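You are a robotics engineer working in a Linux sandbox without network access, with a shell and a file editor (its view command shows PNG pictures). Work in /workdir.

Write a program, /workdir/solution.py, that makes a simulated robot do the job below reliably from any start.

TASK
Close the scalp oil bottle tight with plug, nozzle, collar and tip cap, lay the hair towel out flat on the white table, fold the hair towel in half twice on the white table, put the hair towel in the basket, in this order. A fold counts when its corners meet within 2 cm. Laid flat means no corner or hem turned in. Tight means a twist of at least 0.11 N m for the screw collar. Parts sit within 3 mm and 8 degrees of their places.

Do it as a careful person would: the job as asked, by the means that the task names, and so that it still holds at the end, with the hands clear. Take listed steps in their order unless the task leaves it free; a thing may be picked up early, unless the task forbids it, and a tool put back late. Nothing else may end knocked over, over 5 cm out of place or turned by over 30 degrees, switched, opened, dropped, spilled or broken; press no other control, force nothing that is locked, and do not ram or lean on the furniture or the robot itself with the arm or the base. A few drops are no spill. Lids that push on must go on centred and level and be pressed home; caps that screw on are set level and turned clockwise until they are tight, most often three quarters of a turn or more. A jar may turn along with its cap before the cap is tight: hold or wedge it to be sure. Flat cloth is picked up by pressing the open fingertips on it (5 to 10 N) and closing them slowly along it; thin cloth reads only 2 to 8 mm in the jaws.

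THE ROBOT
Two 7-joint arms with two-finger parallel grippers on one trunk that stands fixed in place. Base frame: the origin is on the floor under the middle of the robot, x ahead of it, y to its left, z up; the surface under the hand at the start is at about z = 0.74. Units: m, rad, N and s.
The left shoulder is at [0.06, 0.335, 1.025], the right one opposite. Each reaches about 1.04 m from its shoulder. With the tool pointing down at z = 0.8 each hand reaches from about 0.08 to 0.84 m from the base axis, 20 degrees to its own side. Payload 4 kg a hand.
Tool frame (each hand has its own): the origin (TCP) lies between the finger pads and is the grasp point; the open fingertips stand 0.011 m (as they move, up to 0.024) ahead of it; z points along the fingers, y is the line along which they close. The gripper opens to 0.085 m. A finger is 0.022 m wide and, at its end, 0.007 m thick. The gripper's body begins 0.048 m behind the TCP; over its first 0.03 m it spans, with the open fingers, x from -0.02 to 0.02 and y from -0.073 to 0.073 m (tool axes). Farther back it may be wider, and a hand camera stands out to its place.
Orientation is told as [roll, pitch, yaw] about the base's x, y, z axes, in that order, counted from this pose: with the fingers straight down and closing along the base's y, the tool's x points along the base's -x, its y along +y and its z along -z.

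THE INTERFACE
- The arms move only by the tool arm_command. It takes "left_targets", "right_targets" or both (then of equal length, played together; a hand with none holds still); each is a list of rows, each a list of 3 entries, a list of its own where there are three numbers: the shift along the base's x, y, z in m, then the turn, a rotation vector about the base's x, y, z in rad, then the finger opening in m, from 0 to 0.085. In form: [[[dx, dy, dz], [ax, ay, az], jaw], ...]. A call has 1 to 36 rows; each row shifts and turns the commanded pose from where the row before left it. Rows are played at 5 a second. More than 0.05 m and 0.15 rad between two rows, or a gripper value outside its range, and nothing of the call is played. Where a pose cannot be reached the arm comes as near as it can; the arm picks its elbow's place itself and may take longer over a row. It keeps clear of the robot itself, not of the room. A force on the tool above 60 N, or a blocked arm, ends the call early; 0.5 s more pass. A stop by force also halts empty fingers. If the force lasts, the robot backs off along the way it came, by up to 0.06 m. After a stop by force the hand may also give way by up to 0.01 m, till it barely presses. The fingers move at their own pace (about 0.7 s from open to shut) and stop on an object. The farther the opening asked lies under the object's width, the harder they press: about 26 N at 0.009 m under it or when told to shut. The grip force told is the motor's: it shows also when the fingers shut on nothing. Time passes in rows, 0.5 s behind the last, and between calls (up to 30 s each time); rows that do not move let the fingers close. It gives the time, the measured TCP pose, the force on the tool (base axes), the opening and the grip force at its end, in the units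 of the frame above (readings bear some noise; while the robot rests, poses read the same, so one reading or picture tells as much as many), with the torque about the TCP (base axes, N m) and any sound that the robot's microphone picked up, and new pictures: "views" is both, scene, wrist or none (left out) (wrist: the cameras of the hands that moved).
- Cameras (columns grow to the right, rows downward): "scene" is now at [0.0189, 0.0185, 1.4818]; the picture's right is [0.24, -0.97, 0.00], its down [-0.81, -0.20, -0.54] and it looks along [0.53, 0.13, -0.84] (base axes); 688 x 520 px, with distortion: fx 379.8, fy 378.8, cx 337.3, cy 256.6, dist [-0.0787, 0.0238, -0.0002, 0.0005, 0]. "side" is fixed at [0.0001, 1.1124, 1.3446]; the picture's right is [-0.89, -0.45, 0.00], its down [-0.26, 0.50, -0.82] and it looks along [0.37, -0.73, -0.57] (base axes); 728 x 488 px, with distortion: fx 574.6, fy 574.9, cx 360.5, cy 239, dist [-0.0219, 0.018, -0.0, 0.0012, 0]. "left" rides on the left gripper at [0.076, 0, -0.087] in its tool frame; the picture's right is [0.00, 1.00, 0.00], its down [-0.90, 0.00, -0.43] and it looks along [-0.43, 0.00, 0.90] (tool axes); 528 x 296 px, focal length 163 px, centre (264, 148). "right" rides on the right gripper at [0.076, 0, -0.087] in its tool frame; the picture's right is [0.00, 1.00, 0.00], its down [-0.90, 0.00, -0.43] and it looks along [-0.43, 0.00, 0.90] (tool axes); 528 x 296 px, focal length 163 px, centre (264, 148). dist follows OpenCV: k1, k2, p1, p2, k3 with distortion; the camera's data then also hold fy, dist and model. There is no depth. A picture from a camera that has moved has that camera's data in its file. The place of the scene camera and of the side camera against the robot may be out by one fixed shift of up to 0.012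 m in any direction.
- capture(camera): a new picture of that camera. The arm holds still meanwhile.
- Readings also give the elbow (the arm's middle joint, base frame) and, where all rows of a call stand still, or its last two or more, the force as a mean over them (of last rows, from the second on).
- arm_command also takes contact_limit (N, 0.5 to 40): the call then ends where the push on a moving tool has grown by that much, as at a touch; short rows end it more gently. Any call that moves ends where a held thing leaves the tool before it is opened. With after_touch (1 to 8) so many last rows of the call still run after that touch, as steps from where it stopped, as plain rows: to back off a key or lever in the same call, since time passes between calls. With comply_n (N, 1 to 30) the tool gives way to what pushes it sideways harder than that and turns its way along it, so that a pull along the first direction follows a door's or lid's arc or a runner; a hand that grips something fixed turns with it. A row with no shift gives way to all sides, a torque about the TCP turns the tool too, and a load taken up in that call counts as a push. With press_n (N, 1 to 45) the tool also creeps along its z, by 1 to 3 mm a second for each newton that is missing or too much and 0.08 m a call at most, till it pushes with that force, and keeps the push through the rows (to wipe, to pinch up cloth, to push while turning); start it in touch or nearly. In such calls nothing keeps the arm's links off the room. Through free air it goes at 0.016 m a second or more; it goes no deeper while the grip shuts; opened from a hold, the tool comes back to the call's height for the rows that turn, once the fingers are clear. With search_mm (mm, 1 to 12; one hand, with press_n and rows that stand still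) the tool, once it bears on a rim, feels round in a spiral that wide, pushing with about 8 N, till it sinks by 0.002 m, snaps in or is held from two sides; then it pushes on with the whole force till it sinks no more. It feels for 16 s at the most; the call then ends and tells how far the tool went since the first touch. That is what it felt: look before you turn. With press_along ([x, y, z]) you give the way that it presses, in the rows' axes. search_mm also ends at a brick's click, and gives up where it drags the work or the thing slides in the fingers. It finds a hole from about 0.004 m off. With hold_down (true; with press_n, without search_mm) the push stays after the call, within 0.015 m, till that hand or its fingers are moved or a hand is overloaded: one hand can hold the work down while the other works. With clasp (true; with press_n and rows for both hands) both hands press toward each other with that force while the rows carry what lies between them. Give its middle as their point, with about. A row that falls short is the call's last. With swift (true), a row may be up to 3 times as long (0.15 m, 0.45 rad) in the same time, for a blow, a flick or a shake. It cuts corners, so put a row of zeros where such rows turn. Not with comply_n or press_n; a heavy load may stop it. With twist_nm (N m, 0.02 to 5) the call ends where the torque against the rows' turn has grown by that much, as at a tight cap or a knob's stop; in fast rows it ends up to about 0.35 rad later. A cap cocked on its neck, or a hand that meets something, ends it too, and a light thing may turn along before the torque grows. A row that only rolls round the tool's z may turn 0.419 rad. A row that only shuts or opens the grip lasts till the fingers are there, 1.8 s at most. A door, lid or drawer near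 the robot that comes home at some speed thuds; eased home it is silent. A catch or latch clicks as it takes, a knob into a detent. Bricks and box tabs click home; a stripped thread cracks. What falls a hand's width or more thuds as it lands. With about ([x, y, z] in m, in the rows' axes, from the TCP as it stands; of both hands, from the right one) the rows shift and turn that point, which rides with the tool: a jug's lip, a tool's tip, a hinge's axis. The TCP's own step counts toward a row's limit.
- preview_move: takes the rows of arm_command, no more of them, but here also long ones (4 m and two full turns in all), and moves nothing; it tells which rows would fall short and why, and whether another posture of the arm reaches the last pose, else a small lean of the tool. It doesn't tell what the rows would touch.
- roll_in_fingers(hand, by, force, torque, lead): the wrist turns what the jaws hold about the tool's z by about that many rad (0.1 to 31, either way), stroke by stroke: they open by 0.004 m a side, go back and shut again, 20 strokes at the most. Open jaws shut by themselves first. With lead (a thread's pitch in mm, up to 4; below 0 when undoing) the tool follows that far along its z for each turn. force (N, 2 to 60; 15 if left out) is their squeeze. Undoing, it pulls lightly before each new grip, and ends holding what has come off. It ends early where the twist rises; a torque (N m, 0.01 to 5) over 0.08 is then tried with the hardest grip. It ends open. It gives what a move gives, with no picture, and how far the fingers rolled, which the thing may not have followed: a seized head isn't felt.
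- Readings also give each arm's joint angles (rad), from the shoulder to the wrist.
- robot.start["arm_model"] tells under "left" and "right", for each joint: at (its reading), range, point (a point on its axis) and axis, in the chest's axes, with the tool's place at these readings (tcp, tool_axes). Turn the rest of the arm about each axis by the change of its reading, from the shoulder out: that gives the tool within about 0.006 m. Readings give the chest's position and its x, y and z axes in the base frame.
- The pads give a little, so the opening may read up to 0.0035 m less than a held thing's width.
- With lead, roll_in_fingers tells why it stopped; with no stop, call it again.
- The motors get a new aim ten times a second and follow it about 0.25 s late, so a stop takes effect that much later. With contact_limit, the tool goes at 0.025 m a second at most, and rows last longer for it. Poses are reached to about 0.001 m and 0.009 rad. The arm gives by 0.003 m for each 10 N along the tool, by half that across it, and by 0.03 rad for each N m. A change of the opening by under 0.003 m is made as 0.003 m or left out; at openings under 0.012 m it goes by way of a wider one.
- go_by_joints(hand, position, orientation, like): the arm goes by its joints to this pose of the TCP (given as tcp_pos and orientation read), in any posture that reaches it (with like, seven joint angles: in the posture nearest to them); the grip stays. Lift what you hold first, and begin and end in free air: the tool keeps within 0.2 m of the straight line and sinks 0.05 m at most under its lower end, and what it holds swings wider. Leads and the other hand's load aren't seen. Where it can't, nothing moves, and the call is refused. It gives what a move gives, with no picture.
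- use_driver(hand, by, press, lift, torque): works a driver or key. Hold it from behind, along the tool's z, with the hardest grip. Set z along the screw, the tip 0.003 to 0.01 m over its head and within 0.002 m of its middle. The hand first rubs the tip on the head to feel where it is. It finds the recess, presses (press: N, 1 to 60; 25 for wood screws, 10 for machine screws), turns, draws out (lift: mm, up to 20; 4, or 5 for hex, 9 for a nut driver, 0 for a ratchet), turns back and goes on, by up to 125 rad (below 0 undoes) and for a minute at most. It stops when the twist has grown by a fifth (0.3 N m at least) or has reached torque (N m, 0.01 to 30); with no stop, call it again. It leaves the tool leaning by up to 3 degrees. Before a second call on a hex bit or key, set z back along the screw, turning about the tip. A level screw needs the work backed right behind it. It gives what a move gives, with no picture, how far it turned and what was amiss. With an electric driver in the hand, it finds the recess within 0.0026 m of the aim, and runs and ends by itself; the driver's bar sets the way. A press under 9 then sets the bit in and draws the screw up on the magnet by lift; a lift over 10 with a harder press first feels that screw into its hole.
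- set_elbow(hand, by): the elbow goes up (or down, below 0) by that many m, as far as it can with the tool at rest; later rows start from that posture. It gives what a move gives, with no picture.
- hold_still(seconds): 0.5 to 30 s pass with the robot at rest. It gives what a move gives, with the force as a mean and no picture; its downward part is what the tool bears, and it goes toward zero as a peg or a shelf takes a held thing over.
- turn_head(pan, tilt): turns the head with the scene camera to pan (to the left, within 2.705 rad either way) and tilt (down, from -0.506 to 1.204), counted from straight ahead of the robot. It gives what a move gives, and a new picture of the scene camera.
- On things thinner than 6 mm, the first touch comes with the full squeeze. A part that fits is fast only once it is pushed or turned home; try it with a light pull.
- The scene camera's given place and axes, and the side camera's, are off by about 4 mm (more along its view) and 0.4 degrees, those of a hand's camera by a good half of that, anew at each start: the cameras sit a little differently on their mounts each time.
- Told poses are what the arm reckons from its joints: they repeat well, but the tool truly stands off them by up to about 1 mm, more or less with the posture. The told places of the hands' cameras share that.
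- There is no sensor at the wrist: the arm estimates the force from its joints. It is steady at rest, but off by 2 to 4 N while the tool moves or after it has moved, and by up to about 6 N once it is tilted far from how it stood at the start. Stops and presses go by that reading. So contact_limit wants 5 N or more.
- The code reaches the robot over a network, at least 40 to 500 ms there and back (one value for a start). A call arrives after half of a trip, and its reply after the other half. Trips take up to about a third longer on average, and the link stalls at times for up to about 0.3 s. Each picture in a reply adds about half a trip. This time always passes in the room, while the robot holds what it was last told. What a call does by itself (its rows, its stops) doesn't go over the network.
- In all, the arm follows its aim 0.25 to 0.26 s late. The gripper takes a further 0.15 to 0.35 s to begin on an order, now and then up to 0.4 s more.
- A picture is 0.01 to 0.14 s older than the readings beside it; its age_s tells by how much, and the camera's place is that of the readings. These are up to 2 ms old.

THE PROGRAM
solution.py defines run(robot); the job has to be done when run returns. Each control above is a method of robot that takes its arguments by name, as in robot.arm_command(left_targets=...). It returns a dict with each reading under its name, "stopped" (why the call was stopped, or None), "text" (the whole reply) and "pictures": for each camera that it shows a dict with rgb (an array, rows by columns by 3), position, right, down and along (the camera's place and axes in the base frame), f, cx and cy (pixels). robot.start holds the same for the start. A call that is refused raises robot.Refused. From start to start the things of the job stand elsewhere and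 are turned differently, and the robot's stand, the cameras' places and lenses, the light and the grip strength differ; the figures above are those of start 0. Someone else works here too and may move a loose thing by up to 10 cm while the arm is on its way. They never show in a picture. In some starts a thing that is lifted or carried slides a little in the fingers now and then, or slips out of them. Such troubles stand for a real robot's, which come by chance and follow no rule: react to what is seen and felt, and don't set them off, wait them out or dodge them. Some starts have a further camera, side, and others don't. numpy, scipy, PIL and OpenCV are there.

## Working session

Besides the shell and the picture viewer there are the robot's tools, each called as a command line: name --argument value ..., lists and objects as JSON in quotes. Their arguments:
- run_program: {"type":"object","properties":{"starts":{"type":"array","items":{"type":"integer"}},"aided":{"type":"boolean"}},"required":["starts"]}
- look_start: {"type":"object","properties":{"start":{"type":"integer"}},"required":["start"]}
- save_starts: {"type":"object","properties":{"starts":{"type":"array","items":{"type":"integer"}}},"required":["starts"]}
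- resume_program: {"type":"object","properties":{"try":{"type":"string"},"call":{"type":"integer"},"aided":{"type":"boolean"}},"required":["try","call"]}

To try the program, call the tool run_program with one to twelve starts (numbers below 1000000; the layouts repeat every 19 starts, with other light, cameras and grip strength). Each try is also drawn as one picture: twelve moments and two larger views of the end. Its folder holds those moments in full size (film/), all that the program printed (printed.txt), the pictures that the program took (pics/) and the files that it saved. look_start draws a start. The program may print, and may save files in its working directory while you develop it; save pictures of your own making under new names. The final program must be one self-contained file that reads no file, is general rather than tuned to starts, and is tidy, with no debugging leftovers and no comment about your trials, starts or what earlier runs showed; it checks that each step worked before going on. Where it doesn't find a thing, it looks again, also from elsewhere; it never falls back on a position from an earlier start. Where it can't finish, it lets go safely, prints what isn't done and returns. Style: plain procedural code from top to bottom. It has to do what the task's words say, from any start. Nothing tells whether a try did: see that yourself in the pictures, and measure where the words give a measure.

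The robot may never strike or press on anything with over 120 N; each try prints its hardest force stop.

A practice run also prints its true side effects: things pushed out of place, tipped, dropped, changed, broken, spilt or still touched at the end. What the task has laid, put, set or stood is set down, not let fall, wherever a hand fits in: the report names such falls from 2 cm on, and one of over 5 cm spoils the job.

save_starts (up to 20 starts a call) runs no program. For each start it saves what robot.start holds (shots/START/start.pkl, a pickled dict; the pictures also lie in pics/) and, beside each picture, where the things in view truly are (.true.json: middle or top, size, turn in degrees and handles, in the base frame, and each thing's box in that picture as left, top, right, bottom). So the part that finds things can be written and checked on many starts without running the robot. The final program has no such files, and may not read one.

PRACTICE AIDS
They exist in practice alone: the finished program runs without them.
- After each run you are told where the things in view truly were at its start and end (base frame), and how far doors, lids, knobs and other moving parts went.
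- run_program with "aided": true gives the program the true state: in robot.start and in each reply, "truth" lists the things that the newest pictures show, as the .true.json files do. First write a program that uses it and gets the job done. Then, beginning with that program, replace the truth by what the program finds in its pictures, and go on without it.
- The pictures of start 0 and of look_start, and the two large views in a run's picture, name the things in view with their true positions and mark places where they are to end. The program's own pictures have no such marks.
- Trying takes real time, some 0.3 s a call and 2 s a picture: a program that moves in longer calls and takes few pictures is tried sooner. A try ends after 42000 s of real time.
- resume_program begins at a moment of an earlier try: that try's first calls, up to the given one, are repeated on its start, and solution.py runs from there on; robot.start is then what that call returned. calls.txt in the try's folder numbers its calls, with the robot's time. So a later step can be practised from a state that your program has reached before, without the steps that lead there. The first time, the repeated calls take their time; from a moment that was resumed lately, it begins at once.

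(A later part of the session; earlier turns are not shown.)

```bash
cd /workdir && cat dev/s4.py
```

```text
# The towel's shape

def towel_outline(picture, middle, z):
    """The towel's outline, anticlockwise with a point every 2 mm, or None."""
    xy = grid(middle, 0.8)
    rgb = sample(picture, xy, z)
    _, red, blue = np.moveaxis(tones(rgb), -1, 0)
    mask = ndimage.binary_opening((red < -0.2) & (blue - red > 0.2), np.ones((3, 3)))
    if mask.sum() * CELL ** 2 < 0.008:
        return None
    green = rgb[..., 1] - rgb[..., 0]
    mask |= ndimage.binary_dilation(mask, iterations=3) & (green > 0.4 * np.median(green[mask]))
    mask = cv2.morphologyEx(mask.astype(np.uint8), cv2.MORPH_CLOSE, cv2.getStructuringElement(cv2.MORPH_ELLIPSE, (9, 9)))
    best = max(cv2.findContours(mask, cv2.RETR_EXTERNAL, cv2.CHAIN_APPROX_NONE)[0], key=cv2.contourArea)
    line = ndimage.gaussian_filter1d(xy[best[:, 0, 1], best[:, 0, 0]], 1.5, axis=0, mode="wrap")
    if cv2.contourArea(line.astype(np.float32), True) < 0:
        line = line[::-1]
    along = np.r_[0, np.cumsum(np.linalg.norm(np.diff(line, axis=0), axis=1))]
    return np.stack([np.interp(np.arange(0, along[-1], CELL), along, line[:, i]) for i in range(2)], 1)


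def edge_gap(picture, point, outward, z, reach):
    """How far outward of a point the towel's edge runs; NaN if none is seen within reach."""
    steps = np.arange(-reach - 0.008, reach + 0.008, 0.0005)
    rgb = sample(picture, point + steps[:, None, None] * outward + np.linspace(-0.008, 0.008, 5)[:, None] * across(outward), z).mean(1)
    last = max(np.flatnonzero(tones(rgb)[:, 1] < -0.18), default=0)
    if not 16 <= last < len(steps) - 16:
        return np.nan
    green = (rgb[:, 1] - rgb[:, 0])[last - 16:last + 16]
    return steps[last - 16] + 0.0005 * np.sum(green > (green[:6].mean() + green[-6:].mean()) / 2)


def corner_seen(picture, guess, outwards, z, reach):
    """The corner of the towel near a guess, from the two edges that face outwards, or None."""
    gaps = []
    for inside in (reach + 0.012, INSET):
        for out, other in (outwards, outwards[::-1]):
            gaps.append(edge_gap(picture, guess - inside * other, out, z, reach))
            guess = guess + out * np.nan_to_num(gaps[-1])
    log("   gaps", (np.array(gaps) * 1000).round(1), (guess * 1000).round(1))
    return None if np.isnan(gaps).reshape(2, 2).all(0).any() else guess


def tips_of(outline):
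    """The outline's tips: index, place, inner angle and the heading into the cloth."""
    count = int(0.045 / CELL)
    onward, back = np.roll(outline, -count, 0) - outline, np.roll(outline, count, 0) - outline
    start = np.arctan2(onward[:, 1], onward[:, 0])
    angle = (np.arctan2(back[:, 1], back[:, 0]) - start) % (2 * np.pi)
    sharpest = (angle == ndimage.minimum_filter1d(angle, 2 * count, mode="wrap")) & (angle < max(2.3, angle.min() + 0.01))
    return [{"at": i, "xy": outline[i], "angle": angle[i], "into": start[i] + angle[i] / 2} for i in np.flatnonzero(sharpest)]


def straight_hems(outline):
    """The hems that run straight from tip to tip, with the heading and length of the cloth behind them."""
    hems = []
    for first, second in itertools.permutations(tips_of(outline), 2):
        chord = second["xy"] - first["xy"]
        inward, span = across(unit(chord)), np.linalg.norm(chord)
        between = np.roll(outline, -first["at"], 0)[:(second["at"] - first["at"]) % len(outline) + 1]
        bulge = np.abs((between - first["xy"]) @ inward).max()
        blunt = [abs(tip["angle"] - 1.62) for tip in (first, second)]
        length, leg, trail = (SHORT, LONG, 0.0) if span < 0.34 else (LONG, SHORT, -np.pi / 2)
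        lack = length - 0.006 - span
        flaw = abs(lack) + bulge + 0.03 * sum(blunt)
        if bulge < 0.04 and min(blunt) < 0.45 and ((outline - first["xy"]) @ inward).max() > 0.72 * leg:
            hems.append({"tips": (first, second), "body": heading(inward), "leg": leg, "trail": trail, "lack": lack,
                         "flaw": flaw, "clean": flaw < (0.05 if leg == LONG else 0.075) and max(blunt) < 0.45})
    return hems


def four_corners(outline):
    """The corners of the four straight sides that fit an outline: near right, far right, far left and near left."""
    box = cv2.boxPoints(cv2.minAreaRect(outline.astype(np.float32))).astype(float)
    along = unit(max(np.roll(box, -1, 0) - box, key=lambda side: unit(side)[0]))
    axes = np.array([along, across(along)])
    local = outline @ axes.T
    low, high = local.min(0), local.max(0)
    side = np.argmin(np.hstack([local - low, high - local]), 1)
    inner = np.abs(local - (low + high) / 2) < (high - low) / 2 - 0.02
    lines = np.ones((4, 3))
    for k in range(4):
        own = local[(side == k) & inner[:, 1 - k % 2]]
        slope, offset = np.polyfit(own[:, 1 - k % 2], own[:, k % 2], 1) if len(own) > 9 else (0, np.r_[low, high][k])
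        lines[k, 1 - k % 2], lines[k, 2] = -slope, offset
    return np.array([np.linalg.solve(lines[[k, k - 3], :2], lines[[k, k - 3], 2]) for k in range(4)]) @ axes


def has_shape(outline, stage):
    """Whether the towel has the straight sides, the full corners and the size that it should have at a stage."""
    if outline is None:
        return False
    shape, corners = SHAPES[stage], four_corners(outline)
    sides = np.linalg.norm(np.roll(corners, -1, 0) - corners, axis=1)
    bulge = max(abs(cv2.pointPolygonTest(corners.astype(np.float32), point.tolist(), True)) for point in outline)
    gap = max(bulge, *[least_gap(outline, corner) for corner in corners])
    log("shape?", stage, sides.round(3), round(gap, 4))
    return gap < shape["gap"] and np.abs(sides - 2 * shape["sides"]).max() < shape["slack"]


def corners_meet(robot, outline):
    """Whether the top layer's corner, seen from close by as the innermost step from shade to light, lies on the outermost one."""
    _, _, far, near = four_corners(outline)
    outwards = (unit(near - far), -across(unit(near - far)))
    picture = look_down(robot, near, TABLE + 0.03, -np.pi / 2)
    corner = corner_seen(picture, near, outwards, TABLE + 0.014, 0.02)
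    if corner is None:
        return False
    steps, top = np.arange(0, 0.06, 0.0005), corner
    for out, other, inside in ((*outwards[::-1], 0.024), (*outwards, 0.008)):
        strip = top - steps[:, None, None] * out - np.linspace(inside, inside + 0.012, 13)[:, None] * other
        rise = ndimage.gaussian_filter1d(tones(sample(picture, strip, TABLE + 0.02).mean(1))[:, 0], 2, order=1)
        top = top - out * max(steps[(rise == ndimage.maximum_filter1d(rise, 7)) & (rise > 0.018)], default=0)
    corners("STAGGER %s" % ((corner - top) @ np.transpose(outwards) * 1000).round(1).tolist())
    return np.linalg.norm(top - corner) < 0.027


def look_at_towel(robot, folds):
    """The outline of the towel as the left camera sees it from above, or None."""
    shape = SHAPES[folds]
    for offset in ((0, 0), (-0.05, -0.15), (-0.05, 0.15)):
        middle, z = place["towel"] + shape["middle"] + offset, TABLE + 0.004 * (folds + 1)
        above = pose_at("left", (middle[0], middle[1] + 0.02, shape["height"]), -np.pi / 2)
        outline = towel_outline(look(robot, {"left": above, "right": aside("right")})["left"], middle, z)
        seen(outline, now["pictures"]["left"], middle, z)
        if outline is not None:
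            break
    return outline


# Holding the towel

def at_tip(tip):
    """A grip is a place and the heading along which the fingers close."""
    return {"xy": tip["xy"] + 0.042 * toward(tip["into"]), "closing": tip["into"] + np.pi / 2}


def on_hem(corner, other, body, depth, inset=INSET):
    """The grip on a hem next to a corner, with what a closer look at that corner needs."""
    outwards = (-toward(body), across(toward(body)) * np.sign((corner - other) @ across(toward(body))))
    return {"xy": corner - depth * outwards[0] - inset * outwards[1], "closing": body, "corner": corner, "outwards": outwards}


def middle_of(grips):
    return np.mean([grip["xy"] for grip in grips.values()], 0)


def grip_yaws(grips, end, turn):
    """For each hand the yaw that closes the fingers as wanted, suits its wrist and keeps its camera off the other hand."""
    def cost(yaws):
        strain, spots = 0, []
        for (hand, grip), yaw in zip(grips.items(), yaws):
            last = end + spun(grip["xy"] - middle_of(grips), turn)
            strain += max(abs(yaw - easy_yaw(hand, grip["xy"])), abs(yaw + turn - easy_yaw(hand, last))) ** 3
            spots.append([grip["xy"], grip["xy"] - LENS[0] * toward(yaw)])
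        return strain + 1000 * max(0, 0.13 - least_gap(spots[0], spots[1:]))

    choices = [nearest_turn(grip["closing"] - np.pi / 2, -np.pi, np.pi) + np.array([-np.pi, 0, np.pi]) for grip in grips.values()]
    return dict(zip(grips, min(itertools.product(*choices), key=cost)))


def pinch(robot, grips, yaws, layers):
    """Looks again at the grips from close by, presses the open fingertips on the cloth and closes them along it.

    On several layers the hand follows the closing, so that the finger on the cloth stays put and the layers don't slide."""
    jaw, press, height, tilt, thinnest = PINCHES[layers]

    def over(hand, z):
        lean = -tilt * across(toward(grips[hand]["closing"]))
        return level_pose(hand, (*grips[hand]["xy"], TABLE + z), yaws[hand]) + [0, 0, 0, 0, *lean]

    travel(robot, {hand: [over(hand, 0.19), over(hand, 0.11)] for hand in grips}, jaw=jaw, views="wrist")
    for hand, grip in grips.items():
        if now["stopped"] or np.linalg.norm(tcp(hand) - over(hand, 0.11)[:3]) > 0.03:
            return False
        if "corner" in grip:
            corner = corner_seen(now["pictures"][hand], grip["corner"], grip["outwards"], TABLE + 0.003 * layers, 0.02)
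            if corner is not None:
                grip["xy"] = grip["xy"] + corner - grip["corner"]
            elif layers > 1:
                return False
    travel(robot, {hand: [over(hand, height + 0.03), over(hand, height)] for hand in grips}, step=0.02)
    if layers == 1:
        steps = [(jaw, 0)] * 6 + [(gap, 0) for gap in np.linspace(jaw, 0.028, 5)[1:]] + [(0, 0)]
    else:
        gaps = np.arange(jaw - 0.004, 0.006 * layers, -0.004)
        steps = [(jaw, 0)] * (9 if layers == 4 else 6) + [(gaps[0], 0.0003)]
        steps += [(gap, 0.002) for gap in (*gaps[1:], 0, 0)] + [(0, 0)] * 2
    for grip in grips.values():
        grip["xy"] = grip["xy"] + sum(shift for _, shift in steps) * toward(grip["closing"])
    for _ in range(4):
        rows = {hand: [[[*(shift * toward(grip["closing"])).tolist(), 0], [0, 0, 0], float(gap)] for gap, shift in steps]
                for hand, grip in grips.items()}
        if not play(robot, rows, press_n=press)["stopped"]:
            break
        steps = [step for step in steps[:-1] if step[0] < max(map(width, grips))] + [(0, 0)]
    show("pinched", *grips)
    return all(map(holds, grips)) and min(map(width, grips)) > thinnest


def let_go(robot, hands, sweep=None):
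    """Opens the fingers and lifts them. With a sweep the hand follows the opening, so that the finger on the cloth stays put."""
    if sweep is None:
        play(robot, {hand: still(0.058) for hand in hands})
    else:
        gaps = np.arange(max(map(width, hands)) + 0.004, 0.05, 0.004)
        rows = {}
        for hand in hands:
            here = pose_of(hand)
            shifts = [[*(0.002 * i * sweep), tips_ahead(gap) - tips_ahead(0)] for i, gap in enumerate(gaps)]
            poses = [here] + [pose_at(hand, here[:3] + shift, here[3]) for shift in shifts]
            rows[hand] = [row(a, b, gap) for a, b, gap in zip(poses, poses[1:], gaps)]
        play(robot, rows)
    travel(robot, {hand: [pose_at(hand, tcp(hand) + [0, 0, 0.1], pose_of(hand)[3])] for hand in hands}, step=0.03)


def carry(robot, hold, stations, **options):
    """Takes the hands that hold the towel through stations of their middle: place, height over the table and turn."""
    paths = {hand: [pose_at(hand, (*(xy + spun(arm, turn)), TABLE + z), yaw + turn) for xy, z, turn in stations]
             for hand, (arm, yaw) in hold.items()}
    travel(robot, paths, **options)
    carried(hold, options)
    return not now["stopped"] and all(map(holds, hold))


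def put_back(robot):
    """Lays the towel back on the table with a hand that still has it."""
    log("RECOVER")
    hand = next(filter(holds, HANDS), None)
    free = [other for other in HANDS if other != hand]
    play(robot, {other: still(OPEN) for other in free})
    travel(robot, {other: [raised(other), aside(other)] for other in free})
    if hand:
        way, hold = toward(SLANT if hand == "left" else -0.3), {hand: (np.zeros(2), pose_of(hand)[3])}
        carry(robot, hold, [(tcp(hand)[:2], 0.54, 0), (place["towel"] - 0.2 * way, 0.54, 0)], step=0.03)
        carry(robot, hold, [(place["towel"] + 0.18 * way, 0.035, 0)], step=0.02)
        let_go(robot, [hand])


def bring(robot, hold, stations, step=0.015, **options):
    """Carries the towel, and puts it back if that fails."""
    brought = carry(robot, hold, stations, step=step, **options)
    if not brought:
        put_back(robot)
    return brought


def left_behind(hand, grip):
    """Whether a layer has stayed on the table behind the outer finger."""
    patch = grid(tcp(hand)[:2] - 0.027 * toward(grip["closing"]), 0.016, turn=grip["closing"])
    log("   behind", hand, np.mean(tones(sample(now["pictures"][hand], patch, TABLE + 0.003))[..., 1] < -0.18))
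    return np.mean(tones(sample(now["pictures"][hand], patch, TABLE + 0.003))[..., 1] < -0.18) > 0.15


def take_hold(robot, grips, end, turn=0.0, layers=1, wider=0.0):
    """Pinches the towel and lifts it a little, to carry it to end and turn it on the way.

    Gives each hand's offset from the middle of the grips and its yaw, as they are to be there, or None."""
    sweep = None
    if pinch(robot, grips, grip_yaws(grips, end, turn), layers):
        arms = {hand: grip["xy"] - middle_of(grips) for hand, grip in grips.items()}
        hold = {hand: (spun(arm + wider / 2 * unit(arm), turn), pose_of(hand)[3] + turn) for hand, arm in arms.items()}
        if carry(robot, hold, [(middle_of(grips), 0.055, -turn)], step=0.02, views="wrist" if layers > 1 else "none"):
            if layers == 1 or not any([left_behind(hand, grip) for hand, grip in grips.items()]):
                return hold
            sweep = -toward(grips["right"]["closing"])
    log("MISSED")
    let_go(robot, grips, sweep)
    return None


def take_up(robot, grips, body, trail, start, top, rise, wider=0.0, layers=1):
    """Lifts the towel by rise toward its body and lets it hang from top over start. The heading body is turned to trail."""
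    turn = nearest_turn(trail - body, 0)
    over = middle_of(grips) + rise * toward(body)
    hold = take_hold(robot, grips, start, turn, layers, wider)
    if hold is None or not bring(robot, hold, [(over, top, -turn), ((over + start) / 2, top, -turn / 2), (start, top, 0)], 0.03):
        return None
    play(robot, {hand: still(0, 6) for hand in grips})
    return hold


# Laying the towel out

def trail_out(robot, grips, body, tail, trail, reach, drag, rise, wider=0.0):
    """Takes the towel up and trails it out: its tail ends at tail, toward the heading trail, and the hands reach before it."""
    way = [(-drag - 0.02, reach + 0.037), (0.015 - drag, reach + 0.003), (0.045, reach - 0.02),
           (reach - 0.075, 0.09), (reach - 0.025, 0.045), (reach, 0.035)]
    stations = [(tail - gone * toward(trail), z, 0) for gone, z in way]
    hold = take_up(robot, grips, body, trail, stations[0][0], reach + 0.05, rise, wider)
    if hold is None or not bring(robot, hold, stations):
        return False
    let_go(robot, grips)
    return True


def lay_by_tip(robot, tip):
    tail = place["towel"] - 0.235 * toward(SLANT) + [0, 0.02]
    return trail_out(robot, {"left": at_tip(tip)}, tip["into"], tail, SLANT + np.pi, 0.46, 0.055, 0.09)


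def lay_by_diagonal(robot, ends):
    left, right = sorted(ends, key=lambda tip: -tip["xy"] @ toward(1.0))
    line, trail = left["xy"] - right["xy"], SLANT + np.pi / 2
    grips, wider = {"left": at_tip(left), "right": at_tip(right)}, np.clip(0.55 - np.linalg.norm(line), 0, 0.04)
    return trail_out(robot, grips, heading(across(line)), place["towel"] + 0.24 * toward(trail), trail, 0.24, 0, 0, wider)


def lay_by_hem(robot, hem, depth):
    """Lays the towel out by its near hem, toward the robot, or by its left one, toward the left."""
    lack, leg, trail = hem["lack"], hem["leg"], hem["trail"]
    turned_in = hem["clean"] and lack > 0.014
    inset = min(lack + 0.015, 0.05) if turned_in else INSET
    grips = {hand: at_tip(tip) if tip["angle"] < 1.2 else on_hem(tip["xy"], other["xy"], hem["body"], depth, inset)
             for hand, (tip, other) in zip(HANDS, (hem["tips"], hem["tips"][::-1]))}
    tail = place["towel"] + leg / 2 * toward(trail) - [0, 0 if leg == SHORT else 0.02 if hem["clean"] else 0.035]
    reach = leg - FLAP - (0 if hem["clean"] else 0.01)
    wider = 0.006 if turned_in else np.clip(lack + 0.002, 0, 0.012)
    if leg == LONG:
        return trail_out(robot, grips, hem["body"], tail, trail, reach, 0.01, leg / 2, wider)
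    # The right wrist works next to the left upper arm here, so the left arm stays bent with its elbow swung out.
    stretch["left"] = 0.65
    move(robot, "left", level_pose("left", (*grips["left"]["xy"], CLEAR), -np.pi))
    swing_elbow(robot, "left", -0.13)
    laid = trail_out(robot, grips, hem["body"], tail, trail, reach, 0.01, leg / 2, wider)
    move(robot, "right", shifted(pose_of("right"), dy=-0.15), aside("right"))
    swing_elbow(robot, "left", 0.2)
    stretch["left"] = stretch["right"]
    return laid


def flatten(robot):
    """Lays the towel out by a tip, then by its diagonal, then by its hems until it lies flat. Gives its outline or None."""
    last, misses = None, 0
    for _ in range(30):
        outline = look_at_towel(robot, 0)
        if outline is None or has_shape(outline, 0):
            return outline
        tips = sorted(tips_of(outline), key=lambda tip: -np.linalg.norm(tip["xy"] - outline.mean(0)))
        ends = max(itertools.product(tips, tips), key=lambda pair: np.linalg.norm(pair[0]["xy"] - pair[1]["xy"]))
        diagonal = ends[0]["xy"] - ends[1]["xy"]
        hems = straight_hems(outline) if cv2.contourArea(outline.astype(np.float32)) > 0.27 * LONG * SHORT else []
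        hems = [hem for hem in hems if np.cos(hem["body"] - hem["trail"]) > 0.5 and hem["trail"] != last
                and (hem["clean"] or (hem["leg"] == LONG and hem["flaw"] < 0.14))]
        if hems and last != "tip" and misses < 3:
            hem = min(hems, key=lambda hem: hem["flaw"] + 0.05 * (not hem["clean"]))
            log("ACTION hem", round(hem["trail"], 1), hem["clean"], round(hem["flaw"], 3), round(hem["lack"], 3))
            step, laid = hem["trail"], lay_by_hem(robot, hem, 0.01 + 0.005 * misses)
        elif last != "diagonal" and misses < 2 and np.linalg.norm(diagonal) > 0.485 and abs(diagonal @ toward(SLANT)) > 0.4:
            log("ACTION diagonal")
            step, laid = "diagonal", lay_by_diagonal(robot, ends)
        else:
            tip = min(tips, key=lambda tip: tip["xy"] @ toward(SLANT)) if last == "tip" and not misses else tips[misses % len(tips)]
            log("ACTION tip")
            step, laid = "tip", lay_by_tip(robot, tip)
        last, misses = (step, 0) if laid else (last, misses + 1)
    return None


# Folding the towel and putting it away

def lower_onto(robot, hold, guesses, outwards, z, offsets, way, lead, sweep=None):
    """Looks at the corners that the held ones are to meet, and brings these down on them along a way."""
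    targets = {hand: corner_seen(now["pictures"][hand], guesses[hand], outwards[hand], z, 0.06) for hand in HANDS}
    if any(target is None for target in targets.values()):
        put_back(robot)
        return
    targets = {hand: targets[hand] - INSET * outwards[hand][1] + offsets[hand] for hand in HANDS}
    turn = nearest_turn(heading(targets["left"] - targets["right"]) - heading(hold["left"][0]), 0)
    end = np.mean([targets[hand] - spun(hold[hand][0], turn) for hand in lead], 0)
    log("AIM", end.round(4), round(turn, 3))
    if bring(robot, hold, [(end - back * spun(outwards["left"][0], turn), height, turn) for back, height in way], 0.012):
        let_go(robot, HANDS, sweep)


def fold_once(robot, outline):
    """Takes the towel up by its near hem, combs its tail over the table's edge, lays half of it down and brings the hem back.

    The upper layer is set a little to the left, for the second fold takes that much of the outer layer."""
    right, _, _, left = four_corners(outline)
    body = heading(across(right - left))
    grips = {"left": on_hem(left, right, body, 0.01), "right": on_hem(right, left, body, 0.01)}
    tail, ahead = np.array([place["edge"] + 0.06, place["towel"][1] - 0.007]), toward(0)
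    stations = [(tail + gone * ahead, z, 0) for gone, z in ((-0.085, 0.41), (0.06, 0.41), (0.269, 0.2), (0.184, 0.175))]
    hold = take_up(robot, grips, body, 0, stations[0][0], LONG + 0.01, 0.1, 0.002)
    if hold and bring(robot, hold, stations, views="wrist"):
        outwards = {"left": (-ahead, across(ahead)), "right": (-ahead, -across(ahead))}
        guesses = {hand: tail + SHORT / 2 * outwards[hand][1] for hand in HANDS}
        offsets = {"left": np.array([0.037, 0.012]), "right": np.array([0.047, 0.012])}
        lower_onto(robot, hold, guesses, outwards, TABLE + 0.003, offsets, ((0.075, 0.135), (0.03, 0.09), (0, 0.062)), HANDS)


def fold_twice(robot, outline):
    """Pinches both layers at the right side and carries them over to the left side.

    A thicker pinch holds more of the cloth beyond the fingers, so the hands stop shorter with it."""
    near, far, far_left, near_left = four_corners(outline)
    ahead = across(unit(far - near))
    grips = {"left": on_hem(far, near, heading(ahead), 0.014), "right": on_hem(near, far, heading(ahead), 0.014)}
    hold = take_hold(robot, grips, (near_left + far_left) / 2, layers=2)
    stations = [(middle_of(grips) + gone * ahead, z, 0) for gone, z in ((0.025, 0.075), (0.1, 0.125))]
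    if hold and bring(robot, hold, stations, views="wrist"):
        outwards = {hand: (ahead, grips[hand]["outwards"][1]) for hand in HANDS}
        guesses = {"left": far_left - 0.01 * ahead, "right": near_left - 0.01 * ahead}
        short = np.interp(width("right"), [0.0058, 0.0064], [0.023, 0.027])
        offsets = dict.fromkeys(HANDS, 0.003 * across(ahead) - short * ahead)
        way = ((0.06, 0.1), (0.03, 0.07), (0.008, 0.052), (0, 0.043))
        lower_onto(robot, hold, guesses, outwards, TABLE + 0.009, offsets, way, ["right"], ahead)


def fold(robot, outline, folds):
    """Makes the next fold, trying again while the towel lies as before. Gives its new outline or None."""
    for _ in range(3):
        (fold_once, fold_twice)[folds](robot, outline)
        outline = look_at_towel(robot, folds + 1)
        log("FOLD%d" % (folds + 1), now["clock"])
        if has_shape(outline, folds + 1):
            return outline if folds == 0 or corners_meet(robot, outline) else None
        outline = look_at_towel(robot, folds)
        if not has_shape(outline, folds):
            break
    return None


def lay_in_basket(robot, outline):
    """Pinches all layers next to the corners, closing toward the towel's middle, and trails it into the basket along that line."""
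    right, _, _, left = four_corners(outline)
    body, (middle, turn), slant, bite = heading(across(right - left)), place["basket"], 0.43, 0.018
    depth, inset = bite * toward(slant) + [0, SHORT / 4 - LONG / 4 * np.tan(slant)]
    grips = {"right": dict(on_hem(left, right, body, depth, inset), closing=body - slant)}
    trail, tail = turn - slant, toward(slant) @ [LONG / 4, SHORT / 4]
    reach = tail + LONG / 4 / np.cos(slant) - 0.033 - bite
    way = ((-0.012, reach + 0.099), (-0.008, reach + 0.039), (0.03, reach),
           (reach - 0.07, 0.104), (reach - 0.02, 0.066), (reach - 0.004, 0.052))
    stations = [(middle + (tail - gone) * toward(trail), z, 0) for gone, z in way]
    hold = take_up(robot, grips, body - slant, trail, stations[0][0], stations[0][1], 0.1, layers=4)
    if hold:
        carry(robot, {"right": (np.zeros(2), nearest_turn(trail - np.pi / 2, hold["right"][1], np.pi))}, stations[1:], step=0.015)
        let_go(robot, grips, -toward(trail))


def look_at_basket(robot):
    """Notes where the basket stands. Gives the towel's outline if some of it lies in the basket, or None."""
    for shift in (0.04, -0.04):
        middle = place["basket"][0]
        above = pose_at("right", (middle[0] + shift, middle[1], 1.08), -np.pi)
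        picture = look(robot, {"left": aside("left"), "right": above})["right"]
        basket = find_dish(picture, DISHES["basket"], middle, 0.6)
        if basket:
            place["basket"] = basket
            break
    outline = towel_outline(picture, middle, TABLE + 0.02)
    seen(outline, picture, middle, TABLE + 0.02)
    log("   in basket?", outline is not None and max(outside("basket", xy) for xy in outline))
    return outline if outline is not None and min(outside("basket", xy) for xy in outline) < 0 else None


def stow(robot, outline):
    """Puts the folded towel in the basket, trying again while it lies folded on the table. Gives its outline there, or None."""
    for _ in range(4):
        look_at_basket(robot)
        lay_in_basket(robot, outline)
        outline = look_at_basket(robot)
        if outline is not None:
            return outline
        outline = look_at_towel(robot, 2)
        if not has_shape(outline, 2):
            break
    return None


def take_out(robot, outline):
    """Takes the towel out of the basket, by a tip that lies clear of its walls or else by its middle. Gives whether it is out."""
    for misses in range(6):
        tips = sorted(tips_of(outline), key=lambda tip: -np.linalg.norm(tip["xy"] - outline.mean(0)))
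        spots = [*map(at_tip, tips), {"xy": outline.mean(0), "closing": 0.0}]
        clear = [grip for grip in spots if abs(outside("basket", grip["xy"])) > 0.045] or spots[-1:]
        log("TAKE OUT", len(clear))
        if take_hold(robot, {"right": clear[misses % len(clear)]}, place["towel"]):
            put_back(robot)
        outline = look_at_basket(robot)
        if outline is None:
            return True
    return False
```

```bash
cd /workdir && cat dev/s5.py && sed -n 1,70p dev/s1.py && cat dev/rq.py && cat tools/t43.py && cat tools/mk.sh && ls dev tools runs | head -300 | tr '\n' ' '
```

```text
# The job

def do_job(robot):
    """Does the steps in their order, and starts over with the towel where a fold comes undone. Gives how many are done."""
    if not survey(robot):
        print("The towel, the tray or the basket is not to be seen.")
        return 0
    if not close_bottle(robot):
        return 0
    log("BOTTLE", now["clock"])
    for tries_left in (4, 3, 2, 1, 0):
        outline = flatten(robot)
        if outline is None:
            return 1
        log("FLAT", now["clock"])
        for folds in (0, 1):
            if outline is not None:
                outline = fold(robot, outline, folds)
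        stowed = None if outline is None else stow(robot, outline)
        if stowed is not None:
            if has_shape(stowed, 3) and max(outside("basket", xy) for xy in stowed) < 0.01:
                return 4
            if not (tries_left and take_out(robot, stowed)):
                return 2
    return 2 if outline is None else 3


def hands_off(robot):
    """Sets down what is still held, opens the fingers and draws the hands back."""
    for hand in filter(holds, HANDS):
        move(robot, hand, shifted(pose_of(hand), dz=TABLE + 0.03 - tcp(hand)[2]), step=0.005, contact_limit=8)
    for hand in HANDS:
        if tcp(hand)[2] < CLEAR - 0.01 or not jaws[hand]:
            play(robot, {hand: still(OPEN)})
            move(robot, hand, shifted(pose_of(hand), *(-0.1 * tool_axes(pose_of(hand))[:, 2])))


def run(robot):
    steps = ("close the bottle", "lay the towel out flat", "fold it twice", "put it in the basket")
    done = 0
    try:
        done = do_job(robot)
    except robot.Refused as refusal:
        print("The robot refused a move:", refusal)
    hands_off(robot)
    print("Not done: " + ", ".join(steps[done:]) + "." if steps[done:] else "The job is done.")
"""Closes the scalp oil bottle, then lays the hair towel out flat, folds it twice and puts it in the basket.

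Places are in the base frame, in m and rad. The left hand fits the bottle's parts while the right one holds the bottle.
The towel is taken up and trailed out until it lies flat; each fold is aimed at the corners that the hands' cameras see.
"""
import itertools

import cv2
import numpy as np
from scipy import ndimage, optimize
from scipy.spatial.transform import Rotation

HANDS = ("left", "right")
SHOULDER = {"left": np.array([0.06, 0.335, 1.025]), "right": np.array([0.06, -0.335, 1.025])}
DOWN = np.diag([-1.0, 1.0, -1.0])
OPEN = 0.085
LEVEL_ARM = [0.6, 1.3, -0.55, 2.3, 0.3, -1.5, 0.6]
LENS = np.array([0.076, 0.0, -0.087])
LENS_AXES = np.array([[0.0, 1.0, 0.0], [-0.903, 0.0, -0.43], [-0.43, 0.0, 0.903]])

TABLE, TRAY_FLOOR, CLEAR = 0.74, 0.744, 0.93
CELL = 0.002

# Tones are limits of lightness, redness and blueness. Step is how much yellower a dish is than the table.
DISHES = {
    "tray": dict(sides=(0.22, 0.13), rim=0.748, step=0.3, tones=[(4.6, 6), (-0.05, 0.22), (-1, -0.2)]),
    "basket": dict(sides=(0.31, 0.23), rim=0.785, step=0.05, tones=[(4.6, 6), (-1.5, 0.1), (-0.25, 0.06)]),
}

# Width is what the fingers grip, tips is how high over the thing's foot they end, and seat is how high over the bottle's
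# foot a part's foot sits. Disc and ring are the height and radius of its coloured face and of its sharpest round edge.
RED, GREEN = [(3, 6), (0.5, 3), (-0.6, 0.3)], [(4, 6), (-2, -0.2), (-1.2, -0.2)]
BLACK, PALE = [(2, 4.55), (-0.2, 0.4), (-0.8, 0.3)], [(4.6, 6), (-0.15, 0.2), (-0.35, 0.2)]
AMBER = [(4.3, 6), (0.19, 0.5), (-1.2, -0.3)]
ROUND = {
    "bottle": dict(width=0.042, tips=0.04, seat=0.0, height=0.1, disc=(0.072, 0.021), ring=(0.1, 0.0105), tones=AMBER),
    "plug": dict(width=0.011, tips=0.012, seat=0.091, height=0.019, disc=(0.01, 0.01), ring=(0.01, 0.01), tones=RED),
    "nozzle": dict(width=0.017, tips=0.004, seat=0.102, height=0.038, disc=(0.005, 0.01), ring=(0.002, 0.011), tones=PALE),
    "collar": dict(width=0.03, tips=0.008, seat=0.0895, height=0.019, disc=(0.015, 0.015), ring=(0.019, 0.015), tones=BLACK),
    "cap": dict(width=0.014, tips=0.0075, seat=0.131, height=0.016, disc=(0.012, 0.007), ring=(0.016, 0.007), tones=GREEN),
    "closed bottle": dict(width=0.03, tips=0.0975, seat=0.0, height=0.147, disc=(0.143, 0.007), ring=(0.1085, 0.015), tones=GREEN),
}
PARTS = ("plug", "nozzle", "collar", "cap")

# The towel's sides, and how far from a side hem the fingers pinch and how much of the cloth stays beyond them.
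LONG, SHORT = 0.454, 0.297
SLANT = np.arctan2(SHORT, LONG)
INSET, FLAP = 0.027, 0.035

# For one, two and four layers: the opening, the press, the TCP's height, the tilt that puts the outer finger on the table
# and the least width at which they count as held.
PINCHES = {1: (0.058, 8, 0.031, 0.0, 0.0015), 2: (0.06, 11, 0.034, 0.06, 0.003), 4: (0.066, 15, 0.047, 0.24, 0.008)}

# The towel after no, one and two folds and in the basket: its sides along x and y, the slack on them, how far its outline
# may stray from them, where it lies from the towel's place and the height from which it is looked at.
SHAPES = (dict(sides=[LONG, SHORT], slack=0.012, gap=0.012, middle=(0, 0), height=1.12),
          dict(sides=[0.222, 0.302], slack=0.011, gap=0.016, middle=(-0.08, 0), height=1.02),
          dict(sides=[0.227, 0.153], slack=0.015, gap=0.016, middle=(-0.08, 0.07), height=0.98),
          dict(sides=[0.224, 0.15], slack=0.02, gap=0.02))

now = {}
place = {}
jaws = {"left": OPEN, "right": OPEN}
stretch = {"left": 0.722, "right": 0.722}
mounts = {}
whites = {}


# Geometry



_job, _meet, _let_go, _pinch = do_job, corners_meet, let_go, pinch


def close_bottle(robot):
    return True


def layers():
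    c = np.array(truth("hair towel")["own_corners"])
    if "order" not in V:
        V["order"] = np.argsort(c[:, 2])
    return c[V["order"]]


def brush(robot, spot, shift, height):
    def at(xy, z):
        return pose_at("left", (*xy, TABLE + z + tips_ahead(0)), -np.pi / 2)

    move(robot, "left", at(spot, 0.06), at(spot, 0.04), jaw=0, step=0.025)
    f0 = np.array(now["left_force"])
    move(robot, "left", at(spot, height), at(spot, height), step=0.008)
    f1, p1 = np.array(now["left_force"]), tcp("left")
    move(robot, "left", at(spot + shift, height), at(spot + shift, height), step=0.003)
    f2, p2 = np.array(now["left_force"]), tcp("left")
    move(robot, "left", at(spot + shift, 0.045), step=0.008)
    return "F %s %s tip %.1f went %s" % ((f1 - f0).round(1).tolist(), (f2 - f0).round(1).tolist(), 1000 * (p1[2] - TABLE - 0.024), ((p2 - p1) * 1000).round(1).tolist())


def trial(robot, outline, shift, height, inside, tag):
    before = layers()
    said = brush(robot, before[3, :2] + inside, np.array(shift), height)
    _meet(robot, outline)
    after = layers()
    spread = np.linalg.norm(after[:, None, :2] - after[:, :2], axis=2).max()
    log(tag, "h", height, "shift", (np.array(shift) * 1000).round().tolist(), "inside", inside, "moved", ((after - before) * 1000).round().astype(int).tolist(), "spread %.0f" % (1000 * spread), said)


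def corners_meet(robot, outline):
    _meet(robot, outline)
    k = V["k"]
    heights = np.roll([0.021, 0.017, 0.013], k % 3)
    inside = [0.022, -0.025] if k % 2 else [0.03, -0.04]
    for height in heights:
        c = layers()
        way = 1 if c[3, 1] - c[0, 1] < 3e-3 else -1
        trial(robot, outline, [0, 0.009 * way], height, inside, "BRUSH")
        trial(robot, outline, [0, -0.009 * way], height, inside, "BRUSH")
        c = layers()
        trial(robot, outline, [-0.007 if c[3, 0] > c[0, 0] else 0.007, 0], height, inside, "BRUSH")
    for _ in range(2):
        c = layers()
        need = c[0, :2] + [-0.001, 0.001] - c[3, :2]
        if np.linalg.norm(need) > 0.003:
            trial(robot, outline, need, 0.017, inside, "FIX")
    return True


def glance(robot, tag):
    if V.get("late"):
        note(robot.capture(camera="right"))
        corners("%s %s tcp %s w %s" % (tag, V["late"], (tcp("right") * 1000).round().tolist(), width("right")))


def pinch(robot, grips, yaws, layers):
    V["late"] = {1: None, 2: None, 4: "SA"}[layers]
    out = _pinch(robot, grips, yaws, layers)
    glance(robot, "PINCHED")
    return out


def let_go(robot, hands, sweep=None):
    _let_go(robot, hands, sweep)
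    glance(robot, "LEFT")


def take_out(robot, outline):
    return False


def do_job(robot):
    V.update(cap=4300, peek=False, k=int(robot.start["pictures"]["left"]["rgb"][:20, :20].sum()) % 6)
    log("START", V["k"])
    try:
        return _job(robot)
    except TimeoutError:
        log("CAP")
        return 0
# stow pinch summary (first pinch on the table)
import re,sys,glob,numpy as np
for r in sys.argv[1:]:
  for d in sorted(glob.glob('/workdir/runs/%s_start*'%r)):
    try: L=open(d+'/log.txt').read().split('\n')
    except OSError: continue
    for i,l in enumerate(L):
        if 'PINCHED S' not in l: continue
        cs=lambda s: np.array(eval(re.search(r'\[\[.*?\]\]',s)[0]))
        before=next(cs(x) for x in L[i::-1] if re.match(r'\s+look \d+ \S+ \[\[',x))
        order=np.argsort(before[:,2]); b=before[order]
        if b[0,2]>745: continue
        p=cs(l)[order]; tcp=np.array(eval(re.search(r'tcp (\[.*?\])',l)[1])); w=float(re.search(r' w (\S+)',l)[1])
        ws=[re.search(r'\], (0\.\d+), \[',x)[1] for x in L[i:i+6] if x.startswith('carry')]
        after=next((cs(x)[order] for x in L[i:] if 'LEFT S' in x),None)
        land=next((x for x in L[i:] if 'LANDED S' in x),None)
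        sp=lambda c: np.linalg.norm(c[:,None,:2]-c[:,:2],axis=2).max()
        u=np.array([np.cos(-.43),np.sin(-.43)]); v=np.array([-u[1],u[0]])
        f=lambda a: np.round(a).astype(int).tolist()
        print(d.split('/')[-1].replace('_start',' '),re.search(r'PINCHED (\S+)',l)[1],'z',tcp[2]-740,'w %.1f'%(w*1e3),ws and round(float(ws[-1])*1e3,1),'side',f((b[:,:2]-tcp[:2])@v),'moved',f((p-b)[:,:2]@u),'pz',f(p[:,2]-740),'landz',land and f(cs(land)[order][:,2]-eval(re.search(r'tcp (\[.*?\])',land)[1])[2]),'| %.0f -> %s'%(sp(b),after is not None and round(sp(after))))
cd /workdir && cat dev/s1.py dev/s2.py dev/s3.py dev/s4.py dev/s5.py dev/dbg2.py dev/ids.py "$@" > solution.py && python3 -m py_compile solution.py
dev: b0.py b1.py b2.py b3.py b4.py base.py base_029.py cal.py cl.py dbg.py dbg2.py e1.py e2.py e3.py e4.py e5.py e5lib.py e6.py e7.py e7lib.py e8.py find.py ids.py r1.py r2.py r3.py rb.py rf.py rq.py rr.py rt.py ru.py rv.py rw.py rx.py ry.py rz.py s1.py s2.py s3.py s4.py s4_059.py s5.py see.py solution_054.py solution_061.py solution_067.py towel.py towel_029.py towel_old.py x1.py x2.py x3.py x4.py x5.py x6.py x7.py  runs: 002_start0 003_start0 004_start0 004_start16 004_start6 005_start0 006_start0 007_start0 008_start0 009_start0 010_start0 011_start0 012_start0 013_start0 014_start0 015_start0 016_start0 017_start0 018_start0 019_start0 020_start0 021_start0 022_start0 023_start0 024_start1 024_start2 024_start3 024_start4 024_start5 024_start6 024_start7 024_start8 025_start5 026_start0 026_start1 026_start10 026_start14 026_start15 026_start17 026_start2 026_start3 026_start4 026_start5 026_start6 026_start7 027_start0 027_start1 027_start10 027_start14 027_start15 027_start17 027_start2 027_start3 027_start4 027_start5 027_start6 027_start7 028_start0 028_start1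 028_start10 028_start14 028_start15 028_start17 028_start2 028_start3 028_start4 028_start5 028_start6 028_start7 029_start0 029_start1 029_start10 029_start14 029_start15 029_start17 029_start2 029_start3 029_start4 029_start5 029_start6 029_start7 030_start6 031_start6 032_start6 033_start0 033_start1 033_start10 033_start14 033_start15 033_start17 033_start2 033_start3 033_start4 033_start5 033_start6 033_start7 034_start10 034_start15 034_start5 035_start0 035_start1 035_start10 035_start14 035_start15 035_start17 035_start2 035_start3 035_start4 035_start5 035_start6 035_start7 036_start19 036_start20 036_start21 036_start22 036_start23 036_start24 036_start25 036_start26 036_start29 036_start33 036_start34 036_start36 040_start20 040_start23 040_start29 040_start38 040_start40 040_start43 040_start45 040_start46 040_start47 040_start49 040_start52 040_start53 041_start20 041_start23 041_start29 041_start38 041_start40 041_start43 041_start45 041_start49 041_start52 041_start54 041_start55 041_start56 042_start23 043_start23 044_start23 045_start23 046_start23 047_start23 048_start23 049_start23 050_start23 051_start23 052_start57 052_start58 052_start60 052_start61 052_start63 052_start65 052_start66 052_start67 052_start69 052_start70 052_start72 052_start74 053_start75 053_start76 053_start77 053_start78 053_start79 053_start80 053_start81 053_start82 053_start83 053_start84 053_start85 053_start86 054_start87 054_start88 054_start89 054_start90 054_start91 054_start92 054_start93 054_start94 054_start95 054_start96 054_start97 054_start98 055_start94 056_start95 057_start100 057_start101 057_start102 057_start103 057_start104 057_start105 057_start106 057_start107 057_start108 057_start109 057_start110 057_start99 058_start111 058_start112 058_start113 058_start114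 058_start115 058_start116 058_start117 058_start118 058_start119 058_start120 058_start121 058_start122 059_start123 059_start124 059_start125 059_start126 059_start127 059_start128 059_start129 059_start130 059_start131 059_start132 059_start133 059_start134 060_start134 061_start200 061_start201 061_start202 061_start203 061_start204 061_start205 061_start206 061_start207 
```

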